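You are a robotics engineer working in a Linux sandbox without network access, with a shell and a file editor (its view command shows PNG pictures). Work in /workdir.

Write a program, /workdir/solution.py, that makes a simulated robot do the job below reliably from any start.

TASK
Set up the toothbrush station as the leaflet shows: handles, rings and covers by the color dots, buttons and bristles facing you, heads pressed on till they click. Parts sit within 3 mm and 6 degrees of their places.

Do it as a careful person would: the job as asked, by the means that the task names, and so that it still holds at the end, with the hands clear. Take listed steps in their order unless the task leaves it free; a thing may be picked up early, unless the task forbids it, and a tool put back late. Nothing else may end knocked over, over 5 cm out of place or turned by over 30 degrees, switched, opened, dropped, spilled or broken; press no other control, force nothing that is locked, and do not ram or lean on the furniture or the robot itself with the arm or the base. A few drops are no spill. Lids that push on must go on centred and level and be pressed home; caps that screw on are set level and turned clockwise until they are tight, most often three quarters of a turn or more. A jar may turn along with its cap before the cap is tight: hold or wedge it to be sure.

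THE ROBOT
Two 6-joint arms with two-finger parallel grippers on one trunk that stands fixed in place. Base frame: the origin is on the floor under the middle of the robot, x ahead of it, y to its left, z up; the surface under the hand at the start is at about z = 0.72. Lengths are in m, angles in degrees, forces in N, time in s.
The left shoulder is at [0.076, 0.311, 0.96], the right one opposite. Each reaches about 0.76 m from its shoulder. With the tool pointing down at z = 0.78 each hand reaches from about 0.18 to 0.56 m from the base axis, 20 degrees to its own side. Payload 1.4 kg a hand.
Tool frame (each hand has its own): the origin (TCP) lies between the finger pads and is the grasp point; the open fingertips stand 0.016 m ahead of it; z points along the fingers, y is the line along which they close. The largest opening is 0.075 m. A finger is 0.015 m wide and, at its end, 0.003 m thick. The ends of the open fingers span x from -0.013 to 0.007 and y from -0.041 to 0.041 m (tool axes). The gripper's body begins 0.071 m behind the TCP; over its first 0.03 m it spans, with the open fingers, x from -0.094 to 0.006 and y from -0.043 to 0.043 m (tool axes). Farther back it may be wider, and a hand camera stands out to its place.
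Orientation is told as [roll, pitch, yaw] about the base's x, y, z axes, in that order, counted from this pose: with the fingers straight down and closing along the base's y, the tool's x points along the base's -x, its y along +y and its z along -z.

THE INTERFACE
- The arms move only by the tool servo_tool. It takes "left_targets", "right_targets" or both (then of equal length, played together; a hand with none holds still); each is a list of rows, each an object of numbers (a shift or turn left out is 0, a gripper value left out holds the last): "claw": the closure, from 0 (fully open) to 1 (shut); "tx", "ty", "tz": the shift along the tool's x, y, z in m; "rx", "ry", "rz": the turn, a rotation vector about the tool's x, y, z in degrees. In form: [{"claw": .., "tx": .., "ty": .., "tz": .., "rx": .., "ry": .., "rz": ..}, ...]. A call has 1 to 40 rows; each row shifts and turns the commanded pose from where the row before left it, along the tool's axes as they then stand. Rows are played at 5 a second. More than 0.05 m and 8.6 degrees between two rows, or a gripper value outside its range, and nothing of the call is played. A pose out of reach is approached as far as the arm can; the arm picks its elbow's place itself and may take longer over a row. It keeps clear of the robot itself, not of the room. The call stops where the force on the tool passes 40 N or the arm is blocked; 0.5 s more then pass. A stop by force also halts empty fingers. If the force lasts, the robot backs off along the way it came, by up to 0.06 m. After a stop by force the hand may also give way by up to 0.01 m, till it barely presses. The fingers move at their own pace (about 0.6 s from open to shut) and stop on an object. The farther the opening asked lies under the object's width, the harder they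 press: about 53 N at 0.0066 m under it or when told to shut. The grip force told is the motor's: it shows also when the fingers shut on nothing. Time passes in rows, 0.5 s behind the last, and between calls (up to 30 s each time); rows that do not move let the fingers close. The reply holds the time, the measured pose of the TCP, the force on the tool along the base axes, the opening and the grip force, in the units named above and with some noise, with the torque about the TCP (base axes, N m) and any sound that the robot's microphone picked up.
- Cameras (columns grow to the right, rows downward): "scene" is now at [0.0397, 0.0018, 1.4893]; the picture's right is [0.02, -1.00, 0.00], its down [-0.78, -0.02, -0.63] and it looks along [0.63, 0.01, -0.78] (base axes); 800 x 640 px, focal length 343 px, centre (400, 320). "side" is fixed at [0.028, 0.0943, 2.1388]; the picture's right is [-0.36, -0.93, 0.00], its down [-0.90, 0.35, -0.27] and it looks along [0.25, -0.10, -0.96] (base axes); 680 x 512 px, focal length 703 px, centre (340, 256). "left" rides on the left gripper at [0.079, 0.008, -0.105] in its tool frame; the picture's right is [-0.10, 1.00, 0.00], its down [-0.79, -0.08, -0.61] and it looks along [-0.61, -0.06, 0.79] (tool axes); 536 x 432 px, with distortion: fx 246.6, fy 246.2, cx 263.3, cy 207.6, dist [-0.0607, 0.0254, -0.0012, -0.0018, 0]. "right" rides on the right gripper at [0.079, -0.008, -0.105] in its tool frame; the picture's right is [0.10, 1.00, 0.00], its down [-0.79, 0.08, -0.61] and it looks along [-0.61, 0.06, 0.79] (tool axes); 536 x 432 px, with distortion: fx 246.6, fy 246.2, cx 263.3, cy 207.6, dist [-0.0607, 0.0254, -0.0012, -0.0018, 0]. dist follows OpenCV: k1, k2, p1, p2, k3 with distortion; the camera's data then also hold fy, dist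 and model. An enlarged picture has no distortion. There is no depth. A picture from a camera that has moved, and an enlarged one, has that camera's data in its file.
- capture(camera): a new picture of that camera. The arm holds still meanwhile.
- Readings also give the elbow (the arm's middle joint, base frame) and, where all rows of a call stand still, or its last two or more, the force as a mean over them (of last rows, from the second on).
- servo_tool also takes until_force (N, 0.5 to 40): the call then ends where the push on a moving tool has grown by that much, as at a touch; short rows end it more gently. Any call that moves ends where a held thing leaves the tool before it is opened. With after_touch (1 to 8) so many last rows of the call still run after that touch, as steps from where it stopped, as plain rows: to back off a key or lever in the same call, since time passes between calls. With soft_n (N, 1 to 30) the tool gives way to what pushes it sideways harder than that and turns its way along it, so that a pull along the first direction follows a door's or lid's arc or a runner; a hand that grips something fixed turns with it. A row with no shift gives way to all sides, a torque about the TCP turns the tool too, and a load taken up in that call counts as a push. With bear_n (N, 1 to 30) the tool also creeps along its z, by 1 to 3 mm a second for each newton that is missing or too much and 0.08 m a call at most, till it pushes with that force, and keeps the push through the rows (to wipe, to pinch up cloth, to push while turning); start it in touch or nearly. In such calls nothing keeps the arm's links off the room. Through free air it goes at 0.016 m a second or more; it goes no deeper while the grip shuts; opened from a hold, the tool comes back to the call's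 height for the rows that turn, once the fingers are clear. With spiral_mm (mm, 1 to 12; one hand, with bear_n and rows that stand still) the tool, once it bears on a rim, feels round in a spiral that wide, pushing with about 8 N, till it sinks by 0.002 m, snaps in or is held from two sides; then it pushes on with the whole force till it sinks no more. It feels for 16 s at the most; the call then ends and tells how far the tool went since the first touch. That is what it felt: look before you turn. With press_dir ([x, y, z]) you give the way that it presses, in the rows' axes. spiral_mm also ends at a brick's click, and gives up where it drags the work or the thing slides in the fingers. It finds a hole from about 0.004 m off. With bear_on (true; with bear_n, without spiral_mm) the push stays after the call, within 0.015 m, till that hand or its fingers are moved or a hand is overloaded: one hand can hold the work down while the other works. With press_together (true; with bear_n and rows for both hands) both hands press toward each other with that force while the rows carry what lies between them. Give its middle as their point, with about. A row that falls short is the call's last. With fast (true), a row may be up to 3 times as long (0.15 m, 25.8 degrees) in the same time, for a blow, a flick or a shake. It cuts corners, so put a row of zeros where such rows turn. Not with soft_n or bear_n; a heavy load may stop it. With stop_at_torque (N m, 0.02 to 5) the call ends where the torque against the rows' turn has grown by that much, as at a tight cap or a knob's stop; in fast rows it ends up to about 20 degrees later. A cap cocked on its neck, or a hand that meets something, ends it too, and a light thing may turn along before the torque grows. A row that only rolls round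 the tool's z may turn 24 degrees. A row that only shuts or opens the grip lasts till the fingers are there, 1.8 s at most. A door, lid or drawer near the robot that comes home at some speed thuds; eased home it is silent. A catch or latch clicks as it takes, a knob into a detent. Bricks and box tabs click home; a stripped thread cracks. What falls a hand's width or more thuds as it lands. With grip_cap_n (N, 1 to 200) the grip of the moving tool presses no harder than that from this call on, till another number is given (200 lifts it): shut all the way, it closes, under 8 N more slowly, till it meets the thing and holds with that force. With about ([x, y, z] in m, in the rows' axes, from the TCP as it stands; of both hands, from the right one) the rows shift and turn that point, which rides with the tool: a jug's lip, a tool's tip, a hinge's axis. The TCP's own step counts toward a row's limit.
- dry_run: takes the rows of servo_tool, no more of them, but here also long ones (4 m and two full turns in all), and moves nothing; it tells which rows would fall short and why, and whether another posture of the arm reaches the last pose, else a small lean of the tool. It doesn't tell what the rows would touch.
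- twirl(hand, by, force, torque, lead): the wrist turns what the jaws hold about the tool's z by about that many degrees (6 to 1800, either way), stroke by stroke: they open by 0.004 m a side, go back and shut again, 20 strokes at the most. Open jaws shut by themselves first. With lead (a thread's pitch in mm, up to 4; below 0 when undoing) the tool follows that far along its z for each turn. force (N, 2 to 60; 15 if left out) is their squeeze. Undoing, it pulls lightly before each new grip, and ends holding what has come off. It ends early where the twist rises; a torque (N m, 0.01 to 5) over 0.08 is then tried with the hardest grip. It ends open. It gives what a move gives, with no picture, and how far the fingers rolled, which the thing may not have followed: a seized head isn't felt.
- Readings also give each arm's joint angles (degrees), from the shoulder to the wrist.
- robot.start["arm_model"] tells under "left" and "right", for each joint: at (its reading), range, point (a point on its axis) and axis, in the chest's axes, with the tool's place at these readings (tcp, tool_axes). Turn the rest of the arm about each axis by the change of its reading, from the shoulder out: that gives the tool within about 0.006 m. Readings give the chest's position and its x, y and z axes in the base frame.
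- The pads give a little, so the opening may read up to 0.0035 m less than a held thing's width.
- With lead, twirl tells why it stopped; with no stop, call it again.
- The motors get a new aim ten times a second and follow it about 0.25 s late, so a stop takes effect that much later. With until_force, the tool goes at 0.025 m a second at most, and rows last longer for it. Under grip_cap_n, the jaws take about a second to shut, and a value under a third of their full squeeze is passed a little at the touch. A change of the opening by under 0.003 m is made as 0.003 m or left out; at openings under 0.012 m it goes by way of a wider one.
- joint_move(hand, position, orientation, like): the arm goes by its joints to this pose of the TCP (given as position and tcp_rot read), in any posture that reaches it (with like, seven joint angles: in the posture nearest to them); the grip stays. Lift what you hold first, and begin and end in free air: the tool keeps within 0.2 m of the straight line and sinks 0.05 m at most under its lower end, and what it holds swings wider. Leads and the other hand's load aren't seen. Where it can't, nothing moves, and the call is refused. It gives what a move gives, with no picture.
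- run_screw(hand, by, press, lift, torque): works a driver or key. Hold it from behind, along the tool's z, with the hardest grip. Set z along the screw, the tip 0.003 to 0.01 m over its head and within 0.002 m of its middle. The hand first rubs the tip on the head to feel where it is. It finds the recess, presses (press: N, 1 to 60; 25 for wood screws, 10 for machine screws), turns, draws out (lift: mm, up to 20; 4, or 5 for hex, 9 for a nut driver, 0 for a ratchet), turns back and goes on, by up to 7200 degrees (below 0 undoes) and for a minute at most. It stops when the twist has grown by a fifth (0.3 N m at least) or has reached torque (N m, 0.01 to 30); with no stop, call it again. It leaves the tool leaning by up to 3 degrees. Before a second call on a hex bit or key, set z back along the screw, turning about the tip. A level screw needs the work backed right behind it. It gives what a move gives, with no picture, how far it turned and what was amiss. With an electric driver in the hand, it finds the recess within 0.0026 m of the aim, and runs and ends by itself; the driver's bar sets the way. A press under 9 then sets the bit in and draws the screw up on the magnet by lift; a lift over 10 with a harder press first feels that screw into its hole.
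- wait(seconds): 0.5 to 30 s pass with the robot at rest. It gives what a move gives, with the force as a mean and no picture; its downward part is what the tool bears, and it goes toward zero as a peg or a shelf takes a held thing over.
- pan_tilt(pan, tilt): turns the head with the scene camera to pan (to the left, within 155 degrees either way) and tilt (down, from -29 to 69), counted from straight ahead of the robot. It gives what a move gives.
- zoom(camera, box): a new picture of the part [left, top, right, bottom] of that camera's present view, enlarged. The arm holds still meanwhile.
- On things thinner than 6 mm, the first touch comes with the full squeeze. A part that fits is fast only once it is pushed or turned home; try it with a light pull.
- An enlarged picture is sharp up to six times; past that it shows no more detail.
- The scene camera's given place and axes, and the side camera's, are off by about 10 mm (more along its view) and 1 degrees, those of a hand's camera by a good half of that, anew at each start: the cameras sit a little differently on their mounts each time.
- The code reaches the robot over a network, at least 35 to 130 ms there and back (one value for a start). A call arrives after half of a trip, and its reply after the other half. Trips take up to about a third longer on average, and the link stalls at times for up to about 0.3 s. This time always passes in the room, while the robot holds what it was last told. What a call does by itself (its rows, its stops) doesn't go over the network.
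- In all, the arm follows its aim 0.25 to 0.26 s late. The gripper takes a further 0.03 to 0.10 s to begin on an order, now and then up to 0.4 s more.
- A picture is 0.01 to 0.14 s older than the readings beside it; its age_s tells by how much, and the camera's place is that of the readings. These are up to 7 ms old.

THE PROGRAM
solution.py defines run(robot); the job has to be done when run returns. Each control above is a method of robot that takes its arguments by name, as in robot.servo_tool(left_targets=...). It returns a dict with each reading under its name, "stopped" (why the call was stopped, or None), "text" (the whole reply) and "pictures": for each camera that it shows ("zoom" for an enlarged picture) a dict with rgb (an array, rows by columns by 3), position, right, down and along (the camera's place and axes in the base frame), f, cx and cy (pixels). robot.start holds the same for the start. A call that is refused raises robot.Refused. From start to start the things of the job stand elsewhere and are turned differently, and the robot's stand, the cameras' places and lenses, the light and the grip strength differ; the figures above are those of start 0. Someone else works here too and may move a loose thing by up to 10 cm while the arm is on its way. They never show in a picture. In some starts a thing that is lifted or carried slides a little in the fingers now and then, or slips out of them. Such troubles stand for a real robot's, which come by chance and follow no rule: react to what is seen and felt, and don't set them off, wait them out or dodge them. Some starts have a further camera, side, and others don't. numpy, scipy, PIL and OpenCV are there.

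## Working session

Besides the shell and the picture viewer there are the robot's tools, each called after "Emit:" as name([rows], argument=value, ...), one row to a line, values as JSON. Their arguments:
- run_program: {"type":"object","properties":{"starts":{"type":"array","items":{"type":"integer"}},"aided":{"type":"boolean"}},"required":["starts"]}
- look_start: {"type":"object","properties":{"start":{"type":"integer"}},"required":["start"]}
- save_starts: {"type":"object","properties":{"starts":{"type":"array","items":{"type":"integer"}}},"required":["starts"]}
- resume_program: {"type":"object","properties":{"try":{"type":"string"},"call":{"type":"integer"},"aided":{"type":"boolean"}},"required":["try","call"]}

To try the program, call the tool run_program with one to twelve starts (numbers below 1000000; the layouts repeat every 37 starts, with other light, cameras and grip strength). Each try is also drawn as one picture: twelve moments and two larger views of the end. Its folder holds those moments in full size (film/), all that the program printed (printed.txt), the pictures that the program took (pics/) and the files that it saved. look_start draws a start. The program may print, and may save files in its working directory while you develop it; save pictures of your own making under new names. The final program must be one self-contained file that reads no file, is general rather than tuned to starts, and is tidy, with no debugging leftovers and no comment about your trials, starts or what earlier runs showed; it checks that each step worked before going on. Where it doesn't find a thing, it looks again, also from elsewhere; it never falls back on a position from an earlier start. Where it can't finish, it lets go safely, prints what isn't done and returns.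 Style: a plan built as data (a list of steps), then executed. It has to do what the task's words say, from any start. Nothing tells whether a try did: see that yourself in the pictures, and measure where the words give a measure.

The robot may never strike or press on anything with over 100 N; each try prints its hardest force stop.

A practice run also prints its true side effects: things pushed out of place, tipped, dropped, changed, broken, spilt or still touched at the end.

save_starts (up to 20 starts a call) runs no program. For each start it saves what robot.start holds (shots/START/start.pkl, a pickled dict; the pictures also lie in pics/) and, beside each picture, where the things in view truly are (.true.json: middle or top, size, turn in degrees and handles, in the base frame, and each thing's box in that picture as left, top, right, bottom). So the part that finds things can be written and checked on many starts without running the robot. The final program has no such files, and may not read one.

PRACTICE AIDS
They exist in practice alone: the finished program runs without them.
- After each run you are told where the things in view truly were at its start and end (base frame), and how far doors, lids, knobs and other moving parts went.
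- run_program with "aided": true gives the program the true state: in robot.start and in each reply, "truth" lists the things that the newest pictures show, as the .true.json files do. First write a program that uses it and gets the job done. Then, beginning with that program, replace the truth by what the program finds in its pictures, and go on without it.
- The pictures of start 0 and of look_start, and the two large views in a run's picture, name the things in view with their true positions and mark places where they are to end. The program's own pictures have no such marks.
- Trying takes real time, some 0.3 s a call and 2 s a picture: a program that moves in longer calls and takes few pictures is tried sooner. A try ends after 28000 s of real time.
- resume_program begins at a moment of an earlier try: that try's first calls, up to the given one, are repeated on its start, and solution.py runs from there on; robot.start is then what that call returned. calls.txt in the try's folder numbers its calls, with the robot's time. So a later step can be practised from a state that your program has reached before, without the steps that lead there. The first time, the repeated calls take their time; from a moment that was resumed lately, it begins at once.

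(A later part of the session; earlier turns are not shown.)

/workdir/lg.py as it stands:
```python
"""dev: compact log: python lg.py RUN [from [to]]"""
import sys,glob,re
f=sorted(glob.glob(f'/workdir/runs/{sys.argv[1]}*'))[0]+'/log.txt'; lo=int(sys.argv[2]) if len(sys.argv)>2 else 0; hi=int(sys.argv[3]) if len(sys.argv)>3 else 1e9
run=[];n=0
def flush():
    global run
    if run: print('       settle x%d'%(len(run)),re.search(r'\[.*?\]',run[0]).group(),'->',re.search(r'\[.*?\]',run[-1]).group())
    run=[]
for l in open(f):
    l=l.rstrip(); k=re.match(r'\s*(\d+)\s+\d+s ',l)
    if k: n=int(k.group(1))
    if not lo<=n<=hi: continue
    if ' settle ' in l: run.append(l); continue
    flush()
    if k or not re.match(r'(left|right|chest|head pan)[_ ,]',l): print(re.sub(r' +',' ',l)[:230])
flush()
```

```bash
cd /workdir && cat lk.py && cat dev.py && ls runs | tail -20 && ls tmp | tail -80
```

```text
"""dev: replay looks/surveys: python lk.py RUN cols size n[b] ...   (b: overlay before the fit; r: raw)"""
import sys,glob,pickle,cv2,numpy as np
import devrun; from dv import *
class Run:
    def __init__(s,name):
        s.d=sorted(glob.glob(f'/workdir/runs/{name.rstrip("/")}*'))[0]; s.looks=pickle.load(open(s.d+'/looks.pkl','rb'))
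    def at(s,n): return min(s.looks,key=lambda l:abs(l['n']-n))
    def load(s,l):
        job=devrun.restore(l['state']); S=job.scene
        views=[View(balanced(cv2.imread(f'{s.d}/raw/{n:04d}.jpg')[...,::-1],S.gains[c]),f,ctr,S.cameras[c]) for n,c,f,ctr in l['views']]
        return job,S,views
    def redo(s,l,S,views):
        it=iter(views); S.picture=lambda *a,**k: next(it)
        parts=[S.parts[i] for i in l['parts']]
        return S.look(S.arms[l['arm']],parts,None,l['reach'],len(views)>1,[S.parts[i] for i in l['marks']])
if __name__=='__main__':
    R=Run(sys.argv[1]); cols,size=int(sys.argv[2]),int(sys.argv[3]); ims=[]
    for a in sys.argv[4:]:
        l=R.at(int(a.rstrip('brf'))); job,S,views=R.load(l)
        if l['kind']=='look':
            T=[S.parts[i] for i in l['parts']+l['marks']]; b=T[0].local.copy()
            if 'b' not in a: r=R.redo(l,S,views); print(l['n'],T[0],'share %.2f'%r,to_twist(inverse(b)@T[0].local).round(1))
            T=T+[S.station]*('f' in a)
        else: T=S.seen()
        for v in views:
            i=np.clip(v.image,0,255).astype(np.uint8) if 'r' in a else overlay(v,T,S.bodies(),crop='f' not in a,pad=40)
            i=np.ascontiguousarray(i); cv2.putText(i,str(l['n']),(4,24),0,.8,(255,255,0),2); ims.append(i)
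    fitsheet(ims,cols=cols,size=size)
from kin import *
import pickle,time,os
def ori(yaw=0,pitch=0,roll=0): return Rz(yaw)@Ry(-pitch)@R0@Rz(roll)
def camT(p): 
    R=Rot.from_matrix(np.c_[p['right'],p['down'],p['along']]).as_matrix(); return T(R,p['position'])
class Rig:
    def __init__(s,robot):
        s.r=robot; s.last=dict(robot.start); s.C={h:read(robot.start,h) for h in SG}; s.log=[]
        s.mount={h:inv(read(robot.start,h))@camT(robot.start['pictures'][h]) for h in SG if h in robot.start['pictures']}
        for c,p in robot.start['pictures'].items(): s.keep(c,p,'start')
    def keep(s,c,p,tag):
        s.log.append(dict(cam=c,tag=tag,pic=p,read={k:v for k,v in s.last.items() if k not in('pictures','text','arm_model')},cmd={h:s.C[h].copy() for h in SG}))
    def save(s): pickle.dump(s.log,open('log.pkl','wb'))
    def send(s,h,path,claw=None,still=0,**kw):
        rows=[]
        for B in path: rows+=rows_to(s.C[h],B,.045,8); s.C[h]=B
        rows+=[{}]*still
        if claw is not None: rows[0]=dict(rows[0],claw=claw)
        while rows:
            r=s.r.servo_tool(**{h+'_targets':rows[:40]},**kw); rows=rows[40:]; s.last.update(r)
            if r['stopped']: print('STOPPED',r['stopped'])
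            for k in r:
                if 'reach' in k: print('SHORT',r[k]); s.sync(h); return r
        return r
    def jgo(s,h,B,**kw):
        a,b=ik(h,s.C[h]),ik(h,B); d=inv(s.C[h])@B
        n=int(max(1,np.abs(a-b).max()/6,np.linalg.norm(d[:3,3])/.03))
        return s.send(h,[fk(h,a+(b-a)*(i+1)/n) for i in range(n)],**kw)
    def go(s,h,B,step=.02,**kw):
        d=inv(s.C[h])@B; w=lg(d[:3,:3]); n=int(max(1,np.ceil(np.linalg.norm(d[:3,3])/step),np.linalg.norm(w)/D/6))
        return s.send(h,[s.C[h]@T(rv(w*(i+1)/n),d[:3,3]*(i+1)/n) for i in range(n)],**kw)
    def claw(s,h,c,**kw):
        r=s.r.servo_tool(**{h+'_targets':[{'claw':c}]},**kw); s.last.update(r); return r
    def cap(s,c,tag=''):
        p=s.r.capture(camera=c)['pictures'][c]; s.keep(c,p,tag); s.cur=p; return p
    def zoom(s,c,box,tag=''):
        p=s.r.zoom(camera=c,box=[float(x) for x in box])['pictures']['zoom']; s.keep(c,p,tag); return p
    def zoom_at(s,c,X,size,tag=''):
        if c in SG: p=s.r.start['pictures'][c]; M=read(s.last,c)@s.mount[c]
        else: p=s.r.start['pictures'][c]; M=camT(p)
        x=(inv(M)@np.r_[X,1])[:3]; u=p['f']*x[0]/x[2]+p['cx']; v=p['f']*x[1]/x[2]+p['cy']
        H,W=p['rgb'].shape[:2]; hw=min(W/2,p['f']*size/2/x[2]); hh=hw*H/W
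        u=np.clip(u,hw,W-hw); v=np.clip(v,hh,H-hh)
        return s.zoom(c,[u-hw,v-hh,u+hw,v+hh],tag)
    def sync(s,h):
        r=s.r.joint_move(hand=h,position=s.last[h+'_position'],orientation=s.last[h+'_tcp_rot']); s.C[h]=read(s.last,h); t=s.last['time_s']; s.last.update(r)
        print('sync',r['time_s']-t,((read(r,h)-s.C[h])[:3,3]*1e3).round(1))
    def lookat(s,h,X,d,el,az,up=20,roll=0):
        """camera d from X, elevation el, heading az; X appears up degrees above the picture's middle"""
        w=Rz(az)@Ry(el)@[1,0,0]; Rc=Rz(az)@Ry(el)@np.array([[0,0,1],[1,0,0],[0,1,0.]])@Rz(roll)@Rx(-up)
        return T(Rc,np.array(X)-d*w)@inv(s.mount[h])
035_start123
035_start76
035_start83
035_start94
035_start98
036_start20
036_start25
036_start7
036_start83
037_start32
037_start33
037_start34
037_start35
037_start36
048_start225
048_start267
048_start322
048_start344
048_start345
048_start35
mv.py
n10.py
n10b.py
n10c.py
o1.txt
o2.txt
op.py
p9.pkl
p9.py
p9b.py
p9c.py
p9d.py
parts9.pkl
pl.py
pl2.py
plot.py
prof.py
ps.py
ps2.py
ps3.py
ps_a.txt
ps_b.txt
r8.py
rect.py
rg.py
rim.pkl
rim.py
rv.py
s9.py
sc.py
scen.py
scen2.py
selfc.py
shapefit.py
sol009.py
solution_cast.py
solution_deaf.py
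solution_dev.py
solution_drops.py
solution_rings.py
sq.py
sq2.py
src_016
src_before_ivory
src_before_play
src_before_tidy
st1.py
st2.py
st3.py
stack.py
starts.png
sv.py
sv2.py
t1.py
t2.py
t3.py
t4.py
t5.py
t6.pkl
t6.py
t7.py
t8.py
tm.py
tm2.py
ty.py
ty2.py
ty3.py
ty4.py
ty5.py
ty6.py
ty7.py
ty8.py
ty9.py
tycases.pkl
unused.py
v1.py
wr.py
ws.py
x_yaw.py
yw.py
```

```bash
cd /workdir && cat src/80_job.py
```

```text
# ---------------------------------------------------------------- actions

# Poses of the left hand as x, y, z, heading and pitch; the right hand's are mirrored.
STATION_VIEWS = ((-60, 90, 190, -25, 10), (-50, 20, 135, 5, 30), (-20, 130, 150, -55, 20))
SEARCH_VIEWS = ((-40, 300, 190, 10, 10), (110, 330, 200, 0, 25), (60, 460, 190, 45, 15), (90, 170, 240, -50, 20))
PARKED = (256, 480, 1010, 15, 15)
ASTRAY, HELD_UP, MOST_ASKEW = 1.4, 6.0, 4.2
SHUT = 4.0
LIKE_ENDS = ("cover", "floss")      # their two ends look alike from afar
# A head is lowered to where its snap begins; a cover keeps off the side of the bristles, where it would tip.
SEATING = {"head": shift(z=7), "cover": shift(0.6)}
AIM_OFFSETS = (0, 0, 1.5, -1.5, 3, -3, 4.5, -4.5)       # along the line of sight, in units of a part's play
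LAST_RESORT_DROP = 25.0
PRESSES = (3, 7, 10, 13, 16, 19, 22, 26, 30, 34)


def viewpoint(arm, x, y, z, heading, pitch):
    return shift(x, y * arm.side, z) @ aimed(heading * arm.side, pitch)


def within(*tolerances):
    """Weights for settling: the three shifts and the three turns may be off by so much."""
    return np.diag(1 / np.array(tolerances, float))


class Job:
    """The things that the arms can do to the parts.  Each raises Trouble if it doesn't work out."""

    def __init__(self, robot):
        self.scene = Scene(robot)
        self.random = np.random.default_rng(0)
        self.misses = 0

    # Moving.

    def travel(self, arm, tool, solids=None):
        """Go to a pose by a way that keeps clear of everything."""
        goal = arm.joints_for(tool)
        if joint_margin(goal) < 1:
            raise Trouble(f"the {arm.name} arm doesn't reach there")
        solids = solids or self.scene.obstacles(arm, [arm.held])
        gaps = partial(arm.gaps, solids=solids + self.scene.other(arm).solids(), load=arm.load())
        for wanted, rounds in ((28, 4), (18, 4), (10, 8), (5, 12)):
            path = find_route(arm, goal, gaps, wanted, rounds, self.random)
            if path is not None:
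                note("travel", arm, wanted, gaps(path).min())
                arm.follow(paced(path, gaps(path)), free=True)
                arm.relax(stopped=False)
                if abs(goal - arm.joints).max() > HELD_UP:
                    raise Trouble(f"the {arm.name} arm is held up on its way")
                if abs(goal - arm.joints).max() > ASTRAY:
                    note("astray", goal - arm.joints)
                    arm.follow(np.linspace(arm.joints, goal, 5)[1:])
                return
        raise Trouble(f"the {arm.name} arm finds no clear way")

    @staticmethod
    def glide(arm, tool, speed=7.0):
        """Go to a pose in a straight line."""
        path = tool_line(arm, arm.tool.world(), tool)
        if joint_margin(path[1:]).min() < 0:
            raise Trouble(f"the {arm.name} arm can't go straight there")
        path[0] = arm.joints
        arm.follow(paced(path, np.full(len(path), FAR), speed))

    def withdraw(self, arm):
        """Take the hand out from among things, if that is where it is."""
        way_back, arm.way_back = arm.way_back, None
        if way_back is not None:
            self.glide(arm, way_back)

    def park(self, arm, solids=None):
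        tool = self.scene.base @ viewpoint(arm, *PARKED)
        if norm((tool - arm.tool.world())[:3, 3]) > 40:
            self.travel(arm, tool, solids)

    def park_both(self):
        for arm in self.scene.arms:
            self.park(arm)

    # Finding.

    def prepare(self):
        """Find the station and the parts, and learn where the hands and their cameras truly are."""
        scene = self.scene
        unknown = [box((0, 900), (-700, 700), (0, 860)), box((490, 900), (-400, 400), (0, 1020))]
        for arm in scene.arms:
            arm.relax()
            self.park(arm, [solid.moved(scene.base) for solid in unknown] + arm.trunk())
        if not scene.find_station():
            raise Trouble("the station doesn't show")
        scene.overview()
        if len(scene.seen()) < len(scene.parts):
            scene.overview(TABLE_HALVES)
        scene.stands = [Frame(shift(*part.local[:2, 3], MAT_Z), solids=[part.kind.stand])
                        for part in scene.seen() if part.kind.stand]
        note("parts", scene)
        for arm in scene.arms:
            found = 0
            for view in STATION_VIEWS:
                self.travel(arm, viewpoint(arm, *view))
                if not found:
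                    scene.calibrate_camera(arm)
                found += scene.calibrate_arm(arm)
            self.park(arm)
            if not found:
                raise Trouble(f"the {arm.name} camera doesn't show the station")

    def search(self, part):
        """Look for a part from the head, then with the hands' cameras from nearer by."""
        scene = self.scene
        self.park_both()
        for regions in (MAT_HALVES, TABLE_HALVES):
            scene.overview(regions)
            if part.state != "unseen":
                return
        for arm in scene.arms:
            for view in SEARCH_VIEWS:
                with suppress(Trouble):
                    self.travel(arm, viewpoint(arm, *view))
                    scene.survey([scene.picture(arm.name)], forget=False)
                if part.state != "unseen":
                    return
            self.park(arm)
        raise Trouble(f"{part} doesn't show anywhere")

    def examine(self, part):
        """Look at a part from near by, to see better how it lies."""
        arm, tool = choose_viewpoint(self.scene, part, self.random)
        self.park(self.scene.other(arm))
        self.travel(arm, tool)
        self.scene.reconsider(arm, part, keep=True)

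    # Taking.

    def approach(self, part, grasp):
        """Bring the open hand in front of a part, and make sure of the part and of the room around it."""
        scene, arm = self.scene, grasp.arm
        before = grasp.hold @ shift(z=-standoff(part, grasp.hold) - FIRST_LOOK)
        self.park(scene.other(arm))
        arm.grip(grasp.opening)
        expected = part.world()
        self.travel(arm, expected @ before)
        scene.overview([MAT_HALVES[int(expected[1, 3] < 0)]], forget=False)
        part.doubt((4, 4, 1 + part.touched + part.kind.peg / 2), 0.3)
        share = scene.look(arm, part.chain(), part.points(), 8, least=WELL_SHOWN)
        if not share:
            scene.get_bearings(arm, part)
            share = scene.look(arm, part.chain(), part.points(), 8)
        if share < WELL_SHOWN:
            scene.reconsider(arm, part, keep=share > 0.5)
        if part.state == "unseen":
            raise Trouble(f"{part} isn't where it was")
        if part.sort in LIKE_ENDS:
            scene.tell_ends(arm, part)
        if part.state == "loose" and part.home.takes(part):
            part.settle_in()
            raise Trouble(f"{part} turns out to be in place already")
        if not part.kind.period or part.kind.period == 180:
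            spin = heading_of(inverse(part.world()) @ expected)
            part.spin(spin - wrap(spin, part.kind.period) if part.kind.period else spin)
        moved = to_twist(inverse(expected @ grasp.hold) @ part.world() @ grasp.hold)
        if norm(moved[:3]) > 12 or norm(moved[3:]) > 15:
            raise Trouble(f"{part} has moved")
        joints = arm.joints_for(np.array(taking(part.world() @ grasp.hold, standoff(part, grasp.hold))))
        room = arm.gaps(joints, scene.obstacles(arm, part.chain())).min()
        if room < (TIGHT / 2 if grasp.cost < 50 else 2 * TIGHTEST):
            raise Trouble(f"there is no room to take {part} this way")
        arm.settle(np.eye(4), part.world() @ before, within(2.5, 2, 6, 3, 3, 3), 2)

    def grab(self, part, grasp):
        """Close the hand on a part."""
        scene, arm = self.scene, grasp.arm
        part.missed.append(part.world() @ grasp.hold)
        self.approach(part, grasp)
        arm.way_back = arm.tool.world()
        self.glide(arm, part.world() @ grasp.hold)
        part.doubt((1, 1, 0.2), 0.2)
        hidden = arm.sight(arm.tool.world()[None], scene.obstacles(arm, part.chain()))[0] < 2
        if not scene.look(arm, [part], part.points(), 4) and not hidden:
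            part.lose()
            raise Trouble(f"{part} isn't between the fingers")
        arm.settle(np.eye(4), part.world() @ grasp.hold, within(1.6, 1, 0.3 * part.kind.bites[0] - 0.1, 2.5, 2.5, 2.5))
        arm.grip(0, grip_cap_n=part.kind.squeeze)
        arm.rest()
        note("gripped", part, arm.opening, arm.reply[arm.name + "_finger_force"])
        part.touched, self.misses = True, 0
        if arm.opening < SHUT:
            arm.grip(grasp.opening)
            part.lose()
            raise Trouble(f"the fingers shut on nothing instead of {part}")
        if arm.opening > grasp.opening - SPARE_OPENING + 1.5:
            arm.grip(grasp.opening)
            raise Trouble(f"the fingers shut on something wider than {part}")
        part.attach(arm.tool)
        part.state, part.missed, part.pressed, arm.held = "held", [], False, part
        centre, axis = Z * grasp.hold[2, 3], part.local[:3, 2]
        centred = shift(*apply(part.local, centre) * (1, 0, 1)) @ swing(axis, axis * (1, 0, 1))
        part.reset(centred @ pose(part.local[:3, :3]) @ shift(*-centre), 0, 0)
        self.loosen(arm, 0, (3, 0, 5))

    def pick(self, part, grasp):
        arm = grasp.arm
        self.grab(part, grasp)
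        lifted = arm.way_back = shift(z=LIFT) @ arm.tool.world()
        self.withdraw(arm)
        if (lifted - arm.tool.world())[2, 3] > LIFT / 2:
            self.let_go(arm)
            raise Trouble(f"{part} doesn't come up")
        self.watch(arm, part.points(), 1.5)

    @staticmethod
    def loosen(arm, shifts, turns):
        """Doubt how the part sits in the hand: across it, along the pads' closing, and along it.

        The tube's turn shows only at its crimp, which the hand hides; so that stays as it was taken.
        """
        part, across, along = arm.held, arm.tool.world()[:3, 1], arm.held.world()[:3, 2]
        axes = pose(np.c_[unit(np.cross(across, along)), across, along])
        turn_shows = part.kind.period > 0 and part.sort != "tube"
        part.doubt(shifts, np.multiply(turns, (1, 1, turn_shows)), axes, inverse(part.local)[:3, 3] * Z)

    def watch(self, arm, points, slip, place=None):
        """Look at the part in the hand, which may have slipped so far, and at the place it is over."""
        part, stack = arm.held, place.stack if place else ()
        part.flatten(part.local[1, :3])
        self.loosen(arm, np.multiply(slip, (1, 0.3, 1)), np.multiply(slip, (0.4, 2, 0.7)))
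        for host in stack[:1]:
            host.doubt(0.1, (0.2, 0.2, 0.3))
        reach = 3 + 2 * slip
        if arm.opening < SHUT or not self.scene.look(arm, [part, *stack[:1]], points, reach, bool(place), stack[1:]):
            raise Trouble(f"{part} doesn't show in the hand")

    # Putting.

    def hover(self, arm, place, turned):
        """Carry the part in the hand to above a place."""
        part = arm.held
        lifted = shift(z=part.kind.hover)
        self.travel(arm, lifted @ place.pose() @ turned @ inverse(part.local))
        mouth = apply(place.pose(), circle(25, part.kind.gate - 10))
        self.watch(arm, np.vstack([part.points(), mouth]), 2, place if place.manner == "home" else None)
        weights = within(1.5, 1.5, 9, 2, 2, 2 if part.kind.period else 99)
        arm.settle(part.local, lifted @ place.pose() @ turned, weights, 3)

    def line_up(self, arm, place, turned, gap=4.5):
        """Bring the part to where a turn of the shoulder alone takes it into the mouth of its place."""
        part, play = arm.held, arm.held.kind.play
        for attempt in range(6):
            gate = place.pose() @ turned @ shift(z=part.kind.gate)
            arc = arm.motions(part.local)[:3, 1]
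            skew = arc[:2] / arc[2]
            goal = gate @ shift(*skew * gap, gap)
            weights = within(play, play, 3.5, 2, 2, 1.4 if part.kind.period else 99)
            weights[:2, 2] = -skew / play
            errors = weights @ to_twist(inverse(goal) @ part.world())
            if attempt == 5:
                return norm(errors) < 3
            if not attempt or norm(errors) > 12:
                self.glide(arm, goal @ inverse(part.local), 5)
                arm.relax(stopped=False)
            if not arm.settle(part.local, goal, weights) and attempt and norm(errors) < 3:
                return True
            self.watch(arm, apply(gate, corners((-22, 22), (-22, 22), (-10, 28))), 0.2, place)

    def enter(self, arm, place, turned):
        """Lower the part a little, and see whether it goes into the mouth or stops on the rim."""
        part = arm.held
        gate = place.pose() @ turned @ shift(z=part.kind.gate)
        note("lined up", part, to_twist(inverse(gate) @ part.world()))
        for depth in (3, 5):
            arm.sink(part.local, gate[2, 3] - depth)
            self.watch(arm, apply(gate, corners((-22, 22), (-22, 22), (-10, 40))), 0.8, place)
            note("lowered", part, to_twist(inverse(gate) @ part.world()))
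            sunk = gate[2, 3] - part.world()[2, 3]
            if not 1 < sunk < 2.2:
                break
        return sunk > 2.2 and self.seat(arm, place, turned)

    def thread(self, arm, place, turned):
        """Lower a ring as far as the fingertips have room, and see whether it can drop over the collar."""
        ring, shoulder = arm.held, place.pose()[2, 3]
        gate = place.pose() @ turned @ shift(z=ring.kind.gate)
        note("lined up", ring, to_twist(inverse(gate) @ ring.world()))

        def room():
            return min(finger.points()[:, 2].min() for finger in arm.fingers) - shoulder
        arm.sink(ring.local, max(gate[2, 3] - 3, ring.world()[2, 3] - room() - 0.5))
        with suppress(Trouble):
            self.watch(arm, apply(gate, corners((-22, 22), (-22, 22), (-10, 40))), 0.8, place)
        note("lowered", ring, to_twist(inverse(gate) @ ring.world()), room())
        return gate[2, 3] - ring.world()[2, 3] > 0.5 or room() < 0.7

    @staticmethod
    def sighted(arm, gate):
        """The foot of the part in the hand, and the direction from there to the camera, in a gate's frame."""
        foot, eye = ((inverse(gate) @ frame.world())[:3, 3] for frame in (arm.held, arm.camera))
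        return foot, unit(eye - foot)

    def allow_for_rim(self, arm, place, turned):
        """A part that rests on the rim but seems to be over it is misjudged along the line of sight: aim off."""
        foot, sight = self.sighted(arm, place.pose() @ turned @ shift(z=arm.held.kind.gate))
        return turned @ shift(*sight * sight[2] / (sight[2] ** 2 + 0.05) * foot[2] * (0 < foot[2] < 4))

    def aim_off(self, arm, place, turned, offset):
        """A pose for another try: nearer to the camera or farther, where it judges worst, and a little aside."""
        toward = unit(self.sighted(arm, place.pose() @ turned)[1] * (1, 1, 0))
        aside = np.cross(Z, toward) * self.random.uniform(-0.7, 0.7) * bool(offset)
        return turned @ shift(*(offset * toward + aside) * arm.held.kind.play)

    def seat(self, arm, place, turned):
        """Take the part all the way down; False if it sticks on the way."""
        part = arm.held
        target = place.pose() @ SEATING.get(part.sort, np.eye(4)) @ turned
        with suppress(Trouble):
            self.glide(arm, shift(*(target - part.world())[:3, 3]) @ arm.tool.world(), 4)
            if part.sort == "cover":
                arm.settle(part.local, target, within(1, 1, 2, 3, 3, 99), 3)
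        note("seated", part, to_twist(inverse(target) @ part.world()), arm.reply[arm.name + "_contact_force"])
        if part.world()[2, 3] - target[2, 3] > 7:
            self.glide(arm, place.pose() @ turned @ shift(z=part.kind.gate + 8) @ inverse(part.local), 5)
            self.watch(arm, part.points(), 3, place)
            return False
        if part.sort == "head" and abs(heading_of(turned)) < 7 and can_press(inverse(part.local)):
            self.press(arm, arm.joints_for(target @ inverse(part.local)))
        return True

    def insert(self, arm, place, turned):
        """Set the part in the hand into its hole or onto its brush, and see how it sits."""
        part = arm.held
        self.hover(arm, place, turned)
        arm.way_back, arm.sounds = arm.tool.world(), []
        allowed, lower = turned, self.thread if part.sort == "ring" else self.enter
        for offset in AIM_OFFSETS:
            aim = self.aim_off(arm, place, allowed, offset)
            note("aim", part, offset, to_twist(inverse(turned) @ aim), self.sighted(arm, place.pose() @ turned)[1] * 10)
            if self.line_up(arm, place, aim):
                if lower(arm, place, aim):
                    break
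                allowed = self.allow_for_rim(arm, place, turned)
                self.scene.steady()
        else:
            raise Trouble(f"{part} doesn't go in")
        self.let_go(arm)
        self.inspect(arm, part, place)

    @staticmethod
    def press(arm, posture):
        """Push the part in the hand along its axis, harder and harder till it clicks."""
        arm.held.pressed = True
        with suppress(Trouble):
            for force in PRESSES:
                if arm.heard_click():
                    break
                arm.play(np.linspace(arm.commanded(), arm.pushing(posture, arm.held.local, force), 4)[1:])
                note("press", force, arm.reply[arm.name + "_contact_force"], arm.held.world()[:3, 3], arm.sounds[-1])
            arm.play(np.linspace(arm.commanded(), arm.neutral(arm.joints), 5)[1:])

    def lay_down(self, arm, place, turned):
        """Stand or lay the part in the hand on the table."""
        part, target = arm.held, place.pose() @ turned
        with suppress(Trouble):
            self.hover(arm, place, turned)
        self.travel(arm, shift(z=14) @ target @ inverse(part.local))
        with suppress(Trouble):
            self.glide(arm, shift(z=5) @ target @ inverse(part.local), 5)
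            arm.sink(part.local, target[2, 3] - 2)
        self.let_go(arm)
        part.reluctance[arm.side] += DETOUR / 3
        part.reset(shift(*(part.local - target)[:2, 3]) @ target, (3, 3, 0.5), (0.7, 0.7, 3))
        if not self.scene.look(arm, [part], part.points(), 8):
            part.lose()

    def let_go(self, arm):
        part = arm.held
        arm.rest()
        arm.grip(min(WIDEST, arm.opening + SPARE_OPENING - 3))
        arm.way_back = arm.tool.world() @ shift(z=-standoff(part, inverse(part.local)))
        part.flatten()
        part.attach(None)
        part.state, arm.held = "loose", None
        arm.rest()
        self.withdraw(arm)

    def inspect(self, arm, part, place):
        """See whether a part that was just let go sits as it should, and if so, count it as placed."""
        kind, clicked = part.kind, part.sort == "head" and arm.heard_click()
        part.attach(place.host())
        seated = place.local @ turn(Z, heading_of(inverse(place.local) @ part.local))
        part.reset(seated, (1, 1, 3), (1.5, 1.5, 4 * bool(kind.period)))
        for handle in place.stack[:1]:
            handle.settle_in()      # It stands up again if it was pushed aside.
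        shown = self.scene.look(arm, [part, *place.stack[:1]], part.points(), 5, True, place.stack[1:])
        note("placed", part, to_twist(inverse(place.local) @ part.local))
        if clicked or shown and place.takes(part):
            part.settle_in()
            if part.sort == "head":
                part.attach(None)       # The handle may have turned under it, which shows only from the front.
        elif not shown:
            part.lose()
            raise Trouble(f"{part} doesn't show in its place")

    # Whole moves.

    def take(self, part, home, waiting=()):
        """Pick up a part, for its home or else for a spot aside; or first, what is in its way."""
        scene, places = self.scene, [home] if home else []
        grasp = choose_grasp(scene, part, places)
        if grasp.cost > DETOUR:
            places += spots_for(scene, part)
            grasp = choose_grasp(scene, part, places)
        blocker = find_blocker(scene, part, places, grasp, waiting) if len(waiting) < 2 else None
        note("grasp", part, grasp, blocker)
        if blocker:
            self.take(blocker, None, (*waiting, part))
        elif np.isfinite(grasp.cost):
            self.pick(part, grasp)
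        else:
            self.examine(part)
            raise Trouble(f"there is no way to take {part} as it seems to lie")

    def put(self, arm, home=None):
        """Put the part in the hand in its home, or aside if it has none or doesn't get there.

        If the hand can't reach down to the table as it holds the part, it lets go a little above it.
        """
        part, homes, spots = arm.held, [home] if home else [], spots_for(self.scene, arm.held)
        raised = [replace(spot, local=shift(z=LAST_RESORT_DROP) @ spot.local) for spot in spots]
        for places in filter(None, (spots + homes * (self.misses < 2), homes * (self.misses < 4), raised)):
            cost, place, turned = choose_put(self.scene, arm, places, home)
            note("put", part, cost, place.manner, place.pose()[:3, 3], heading_of(turned))
            if np.isfinite(cost):
                break
        else:
            raise Trouble(f"{part} can't be put anywhere as it is held")
        if place is home and place.stack and part.kind.period:
            turned = turned @ turn(Z, -np.clip(heading_of(place.pose()) / 2, -3, 3))
        self.misses += 1
        (self.insert if place.manner == "home" else self.lay_down)(arm, place, turned)

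    def advance(self, part, home):
        """One move toward having a part in its home, or aside if none is given; True if that part was moved."""
        scene = self.scene
        if not scene.holder():
            if part.state == "unseen" or scene.overview():
                self.search(part)
            self.take(part, home)
        arm = scene.holder()
        wanted = arm.held is part
        self.put(arm, home if wanted else None)
        return wanted

    def brush(self, handle):
        """A handle, and its head if that is on it."""
        return [part for part in self.scene.parts
                if part.colour == handle.colour and part.kind.period and part.state == "placed"]

    def askew(self, handle):
        """The worst heading in a brush, and the turn that makes that least."""
        headings = [heading_of(part.world()) for part in self.brush(handle)]
        return max(map(abs, headings)), -(max(headings) + min(headings)) / 2

    def straighten(self, handle):
        """Turn a handle in its hole, with all that is on it, till the brush faces the robot."""
        grasp, home = choose_grasp(self.scene, handle, [handle.home]), handle.home.local
        note("grasp", handle, grasp, None)
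        if not np.isfinite(grasp.cost):
            raise Trouble(f"there is no way to turn {handle}")
        arm, heading = grasp.arm, heading_of(handle.local) + self.askew(handle)[1]
        try:
            self.grab(handle, grasp)
            self.glide(arm, handle.world() @ turn(Z, heading - heading_of(handle.world())) @ inverse(handle.local), 3)
            arm.settle(handle.local, home @ turn(Z, heading), within(3, 3, 4, 3, 3, 1), 3)
        finally:
            if arm.held:
                self.let_go(arm)
            handle.settle_in(np.clip(heading_of(handle.local), -15, 15))

    def review(self, part):
        """See from the head whether a placed part sits as it should; if not, it is to be done again.

        A handle can't have left its hole, but it may have turned.  Returns whether all is well.
        """
        scene, before = self.scene, part.local
        if part.sort == "handle":
            part.doubt(0.3, (0.5, 0.5, 5))
        else:
            part.doubt((1.5, 1.5, 1), (4, 4, 5 * bool(part.kind.period)), about=Z * part.kind.height / 2)
        share, _ = fit([scene.picture("scene", part.points())], [part], [part], scene.bodies(), 5)[part]
        note("review", part, share * 100, to_twist(inverse(part.home.local) @ part.local))
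        if part.sort == "handle":
            part.settle_in(heading_of(part.local if share > 0.4 else before))
            for head in self.brush(part)[1:]:
                head.attach(part)
            worst, cure = self.askew(part)
            note("askew", part, worst, cure)
            return worst < MOST_ASKEW or abs(cure) < 1.5
        if share < 0.3:
            part.lose()
        elif not part.home.takes(part, 1.0):
            part.state = "loose"
        return part.state == "placed"

    def recover(self):
        """After trouble: notice if a part has left the hand, take the hands clear, and see where the station is."""
        for arm in self.scene.arms:
            with suppress(Trouble):
                if arm.held:
                    arm.rest()
                if arm.held and arm.opening < SHUT:
                    arm.held.lose()
                    arm.held = None
                self.withdraw(arm)
        self.scene.steady()
        self.scene.follow_station()
```

```bash
cd /workdir && cat src/90_plan.py src/32_kinds.py src/35_colour.py
```

```text
# ---------------------------------------------------------------- the plan

MOVES_PER_STEP, CHECK_ROUNDS, PASSES = 6, 3, 2
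MISHAPS = (Trouble, ArithmeticError, LookupError, ValueError, cv2.error)


@contextmanager
def attempt(job, subject):
    """Whatever goes wrong inside is told, and the hands are taken clear."""
    try:
        yield
    except MISHAPS as trouble:
        print(f"Working on {subject}: {trouble}.")
        note("trouble", trouble)
        job.recover()


@dataclass
class Move:
    """A step: bring a part to its home, or without one, set it aside."""

    part: Part
    home: Place = None

    def carry_out(self, job):
        part, home = self.part, self.home
        for _ in range(MOVES_PER_STEP):
            if part.state == "placed" or home and any(below.state != "placed" for below in home.stack):
                return
            with attempt(job, part):
                if job.advance(part, home) and home is None:
                    return


@dataclass
class Check:
    """A step: with the hands clear, look the parts over and put right those that need it."""

    parts: list

    def carry_out(self, job):
        for rounds_left in reversed(range(CHECK_ROUNDS + 1)):
            clear_away(job)
            amiss = []
            with attempt(job, "the check"):
                amiss = [part for part in self.parts if part.state == "placed" and not job.review(part)]
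            if not amiss or not rounds_left:
                return
            for part in amiss:
                if part.state == "placed":
                    with attempt(job, part):
                        job.straighten(part)
                Move(part, part.home).carry_out(job)


def clear_away(job):
    """Put down whatever is still held and take the hands clear."""
    for arm in job.scene.arms:
        for _ in range(3):
            with attempt(job, f"the {arm.name} hand"):
                if arm.held:
                    job.put(arm)
                job.park(arm)


def assign_homes(scene, parts):
    """Handles go by their dots, and the rest of each brush onto its handle; the others have their holes."""
    heads = sorted(parts["head"], key=lambda head: head.local[1, 3])
    for head, colour in zip(heads, sorted(scene.dots, key=scene.dots.get)):
        head.colour = colour
    stacks = dict.fromkeys(scene.dots, ())
    for part in (part for sort in BRUSH_ORDER for part in parts[sort]):
        stack = stacks[part.colour]
        at = (0, 0) if stack else (BRUSH_ROW, scene.dots[part.colour])
        part.home, stacks[part.colour] = Place(shift(*at, part.kind.seat), stack), (*stack, part)
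    for part in (part for sort in FRONT_ORDER for part in parts[sort]):
        part.home = Place(shift(FRONT_ROW, FRONT_PLACES[part.sort], part.kind.seat))


def make_plan(scene):
    """The leaflet's steps in order; ahead of them, setting aside what the brushes would hem in."""
    outer_first = sorted(scene.parts, key=lambda part: -abs(part.local[1, 3]))
    parts = {sort: [part for part in outer_first if part.sort == sort] for sort in KINDS}
    assign_homes(scene, parts)
    front = [part for sort in FRONT_ORDER for part in parts[sort]]
    for part in front:
        rate_sides(scene, part)

    def moves(some):
        """A move for each part, and a second turn for any that isn't in place when the others are."""
        return 2 * [Move(part, part.home) for part in some]

    return [*(Move(part) for part in front if would_be_hemmed_in(scene, part)),
            *moves(parts["handle"]), Check(parts["handle"]),
            *moves(parts["ring"]),
            *moves(parts["head"]), Check(parts["handle"]),
            *moves(parts["cover"]), Check(parts["handle"] + parts["cover"]),
            *moves(front), Check(parts["handle"] + parts["cover"] + front)]


def run(robot):
    job = Job(robot)
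    try:
        job.prepare()
    except Trouble as trouble:
        print(f"Nothing is done: {trouble}.")
        return
    plan = make_plan(job.scene)
    for _ in range(PASSES):
        for step in plan:
            step.carry_out(job)
        missing = [part for part in job.scene.parts if part.state != "placed"]
        if not missing:
            break
        plan = [step for step in plan[:-1] if isinstance(step, Move) and step.home] + plan[-1:]
    print(f"Not in place: {', '.join(map(str, missing))}." if missing else "The station is set up.")
# ---------------------------------------------------------------- the parts

@dataclass(frozen=True)
class Kind:
    """What is known of a kind of part.  Its origin is the middle of its lower end."""

    pieces: object
    solids: tuple
    period: float                       # turn about its axis that changes nothing; 0 if round
    holds: tuple                        # heights at which the pads take it, best first
    squeeze: float
    seat: float = -HOLE_DEPTH           # height of its origin over the station's top or a handle's foot
    gate: float = HOLE_DEPTH            # how far over its seat it has to be lined up
    play: float = 0.6                   # how well it has to be lined up there
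    lean: float = 4.5                   # how far it may seem to lean in its place
    flats: float = 15.0                 # angle between the directions that the fingers may close along
    bites: tuple = (10, 7, 5)           # how far the fingertips may reach past the hold
    across: float = -3.0                # where the hold lies across the pads, along the tool's x
    pitch: float = 25.0                 # best lean of the fingers from its axis
    weight: float = 0.1
    give: float = 0.0                   # share by which that squeeze flattens it
    stand: Solid = None                 # the rails or the peg that it is laid out on
    peg: float = 0.0                    # how high that holds it over the mat
    rests: tuple = ("upright", "lying", "leaning")

    @property
    def height(self):
        return max(solid.at[2, 3] + solid.half[2] for solid in self.solids)

    @property
    def hover(self):
        """How far over its seat it is clear of what takes it."""
        return max(self.gate, (SHAFT_TOP - self.seat) * (self.seat > 0)) + 14


SHOULDER_TOP, COLLAR_TOP, SHAFT_TOP = 122.0, 128.5, 146.8
BUTTONS = (58, 95)
ANY_REST = (*Kind.rests, "upside down")
BRUSH_ORDER = ("handle", "ring", "head", "cover")
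FRONT_ORDER = ("floss", "tube", "cup", "timer")
KINDS = {
    "handle": Kind(handle_pieces, (rod(13, 0, SHOULDER_TOP), rod(4.5, SHOULDER_TOP, SHAFT_TOP)), 360,
                   (68, 76, 60, 52, 44, 108), 40, pitch=55, weight=0.8,
                   stand=box((10, 85), (-26, 26), (0, 4), slack=7)),
    "tube": Kind(tube_pieces,
                 (rod(14, 0, 40), box((-11, 11), (-18, 18), (40, 66), 8), box((-7, 7), (-20.6, 20.6), (66, 99.5))),
                 180, (48, 56, 36, 12), 13, flats=90, pitch=35, weight=0.3, give=0.078),
    "cup": Kind(cup_pieces, (rod(20.1, 0, 48),), 0, (41, 33, 12), 10, play=0.5, rests=ANY_REST),
    "floss": Kind(floss_pieces, (box((-7.9, 7.9), (-19.7, 19.7), (0, 49.8)),), 180, (41, 33, 22, 10), 20,
                  play=0.45, flats=90),
    "timer": Kind(timer_pieces, (rod(10, 0, 70),), 0, (66, 56, 46, 35, 24, 14, 4), 18, rests=ANY_REST),
    "cover": Kind(cover_pieces, (rod(12.5, 0, 31),), 0, (19, 25, 12), 14, COLLAR_TOP + 38, 28,
                  play=0.8, lean=2, rests=ANY_REST),
    "head": Kind(head_pieces, (rod(8, 0, 66),), 360, (18,), 45, COLLAR_TOP, SHAFT_TOP - COLLAR_TOP,
                 pitch=5, stand=rod(3, 0, 15, slack=4)),
    "ring": Kind(ring_pieces, (rod(10, 0, 6),), 0, (3.5,), 14, SHOULDER_TOP, COLLAR_TOP - SHOULDER_TOP,
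                 bites=(3.5, 2), across=0.5, pitch=20, stand=rod(5, 0, 14, slack=4), peg=8,
                 rests=("upright", "leaning")),
}


class Part(Frame):
    """One thing to set up.  Its state is "unseen", "loose", "held" or "placed"."""

    def __init__(self, sort, colour=None):
        self.sort, self.colour, self.kind = sort, colour, KINDS[sort]
        super().__init__(pieces=self.kind.pieces(colour), solids=self.kind.solids)
        self.state, self.home = "unseen", None
        self.touched = self.pressed = False
        self.missed = []                # the hand's poses in the failed tries to take it
        self.reluctance = {1: 0, -1: 0}     # an added cost of setting it aside on the left and on the right

    def __str__(self):
        return f"the {self.colour} {self.sort}" if self.colour else f"the {self.sort}"

    def middle(self):
        return apply(self.world(), Z * self.kind.height / 2)

    def spin(self, degrees):
        """Turn the model about its axis; the doubt stays as it lies in the world."""
        both = np.kron(np.eye(2), turn(Z, degrees)[:3, :3])
        self.local, self.covariance = self.local @ turn(Z, degrees), both.T @ self.covariance @ both

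    def flatten(self, across=(0, 0, 0)):
        """Shape the model as a grip along one of its own directions does; without one, as it is when free."""
        if self.kind.give:
            narrowing = np.eye(3) - self.kind.give * np.outer(across, across)
            self.pieces = [Piece(piece.colour, piece.points @ narrowing, facing=piece.facing)
                           for piece in self.kind.pieces(self.colour)]

    def settle_in(self, heading=None):
        """Count it as placed: squarely in its home, and turned as it is unless told otherwise."""
        self.attach(self.home.host())
        self.reset(self.home.local @ turn(Z, heading_of(self.local) if heading is None else heading), 0.3, 0.7)
        self.state = "placed"

    def lose(self):
        self.flatten()
        self.attach(None)
        self.state = "unseen"

    def movable(self):
        """Whether it may be set aside: what still waits on its peg or rails had better stay there."""
        return self.state == "loose" and (self.touched or self.kind.stand is None)


# ---------------------------------------------------------------- colours

# Hue, its half width, and the ranges of saturation and brightness under neutral light.
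PALETTE = {
    "blue": (212, 13, 0.37, 2, 25, 999), "green": (125, 26, 0.27, 2, 25, 999),
    "pink": (341, 16, 0.22, 0.55, 25, 999), "yellow": (50, 9, 0.52, 2, 25, 999),
    "purple": (279, 38, 0.20, 2, 25, 999), "red": (5, 10, 0.51, 2, 25, 999),
    "teal": (169, 17, 0.37, 2, 20, 999), "orange": (25, 10, 0.53, 2, 25, 999),
    "white": (0, 999, -1, 0.155, 68, 999), "ivory": (0, 999, -1, 0.155, 68, 999),
    "steel": (0, 999, -1, 0.17, 35, 999),
    "bristle": (204, 17, 0.04, 0.58, 40, 999), "sand": (43, 10, 0.33, 0.54, 40, 999),
    "dark": (0, 999, -1, 0.24, -99, 92), "hole": (0, 999, -1, 2, -99, 135),
    "dot": (0, 999, 0.2, 2, 40, 999), "mat": (172, 24, 0.11, 0.33, 25, 175),
    "wood": (36, 11, 0.18, 0.47, 60, 999), "paper": (0, 999, -1, 0.2, 100, 999),
}
COLOURS = list(PALETTE)
BRUSH_COLOURS = COLOURS[:4]
COLOUR_TABLE = np.array(list(PALETTE.values()), np.float32)
MAT_TINT = np.array([0.87, 1.08, 1.05])
ROOM_COLOUR = np.array([130, 120, 101], np.float32)
STRONG_CAST, DIMMEST = 1.45, 0.9


def ordinary(image, sample):
    """The image as an ordinary camera gives it, should a wide view of this one be dim or far off colour.

    Where the dominant channel is burnt out, it is guessed: the more the other two differ, the higher over them.
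    """
    gains = ROOM_COLOUR / (sample[::8, ::8].mean((0, 1), np.float32) + 1)
    if gains.max() < STRONG_CAST * gains.min():
        return image * max(1, DIMMEST * gains[1])
    result, dominant = image * gains, np.argmin(gains)
    others, burnt = np.delete(result, dominant, -1), np.clip((image[..., dominant] - 236.0) / 12, 0, 1)
    guess = others.max(-1) + np.minimum(1.5 * np.ptp(others, -1), 0.25 * others.max(-1))
    result[..., dominant] += burnt * (guess - result[..., dominant]).clip(0)
    return result


def balanced(image, gains):
    """The image under channel gains, such that what was overexposed stays so."""
    return np.minimum(image * (gains / gains.min()), 255)


def membership(colours, kinds, shade=0.0, sheen=0.0):
    """How well RGB values (rows, columns, 3) fit the palette entries of their rows or cells.

    Glare shifts the hue of colours, and light from the wooden table warms neutral ones.
    In full shade, they may be as dark as they like; with sheen, they may be paler and further off.
    """
    hue, saturation, value = np.moveaxis(cv2.cvtColor(np.maximum(colours, 1), cv2.COLOR_RGB2HSV), -1, 0)
    middle, width, pale, vivid, dim, bright = np.moveaxis(COLOUR_TABLE[kinds], -1, 0)
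    glare = np.clip((value - 246) / 8, 0, 1)
    warmth = (width > 180) * np.clip(2 - abs(wrap(hue - 32)) / 20, 0, 1)
    saturation = saturation * (1 - 0.45 * warmth) * value / (value + 12 * shade)
    dim = dim - shade * (dim + 15).clip(0)
    margins = [(width + 15 * glare + 20 * sheen - abs(wrap(hue - middle))) / 7,
               (saturation - pale * (1 - 0.4 * sheen) + 0.08 * glare) / 0.08,
               (vivid + 0.1 * sheen - saturation) / 0.08, (value - dim) / 30, (bright - value) / 40]
    return np.clip(0.5 + np.min(margins, 0), 0, 1)


def unlikeness(colours, kinds):
    """How far RGB values lie from their palette entries in the plane of hue and saturation."""
    hue, saturation, value = np.moveaxis(cv2.cvtColor(np.maximum(colours, 1), cv2.COLOR_RGB2HSV), -1, 0)
    middle, width, pale, *_ = np.moveaxis(COLOUR_TABLE[kinds], -1, 0)
    typical = (width < 180) * (pale + 0.25) * np.exp(1j * np.radians(middle))
    return abs(saturation * value / (value + 10) * np.exp(1j * np.radians(hue)) - typical)
```

```bash
cd /workdir && python lg.py 048_start344 350 372 | cut -c1-220 | head -60; python -W ignore lk.py 048_start344 2 700 364 364r
```

```text
 352 467s look st 0.98/522 blue ring 0.72/49 blue handle 0.77/281 | tool [0.2 -0.1 0.2 0.1 0.0 0.0] blue ring [0.4 -0.1 -0.3 -0.1 -0.3 -0.0] blue handle [-0.1 0.1 0.1 -0.0 -0.2 0.0]
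 352 467s lowered blue ring [-0.7 -0.3 -4.1 -0.0 1.0 0.5] 0.9
 358 472s look st 0.99/494 blue ring 0.88/51 blue handle 0.76/268 | tool [0.0 -0.2 -0.0 0.0 -0.0 -0.0] blue ring [0.4 0.2 -0.4 0.2 0.1 -0.0] blue handle [0.1 0.5 0.0 -0.0 0.3 0.0]
 358 472s placed blue ring [0.4 -0.0 -0.4 0.2 0.0 -29.6]
 truth blue name ring [0.387, 0.023, 0.865] -119.0 0
 358 472s == saved blue head
 360 472s SURVEY green head gone from [103. 180. 3.] UNSEEN
 360 472s travel left 28 7.8
 364 481s SURVEY green head at [380. 225. -9.] tilt 0
 364 481s GRASP blue head left cost 2.3 pitch 10 side -30 z 23 open 29 cpu 51
 365 484s travel left 28 20.0
 369 489s look blue head 0.94/149 | tool [-0.7 -0.4 0.2 0.1 -0.2 -0.0] blue head [0.4 0.2 0.2 0.1 0.1 -0.5]
       settle x1 [0.0 -0.3 0.1 0.0 -0.1 -0.2] -> [0.0 -0.3 0.1 0.0 -0.1 -0.2]
 371 493s look blue head 0.93/171 | tool [-0.0 0.0 0.0 0.1 -0.0 -0.1] blue head [0.1 -0.2 0.0 0.1 -0.0 -0.1]
       settle x2 [0.3 1.5 -0.1 0.1 -0.1 -0.2] -> [0.2 -0.4 -0.1 0.4 -0.1 -0.2]
```

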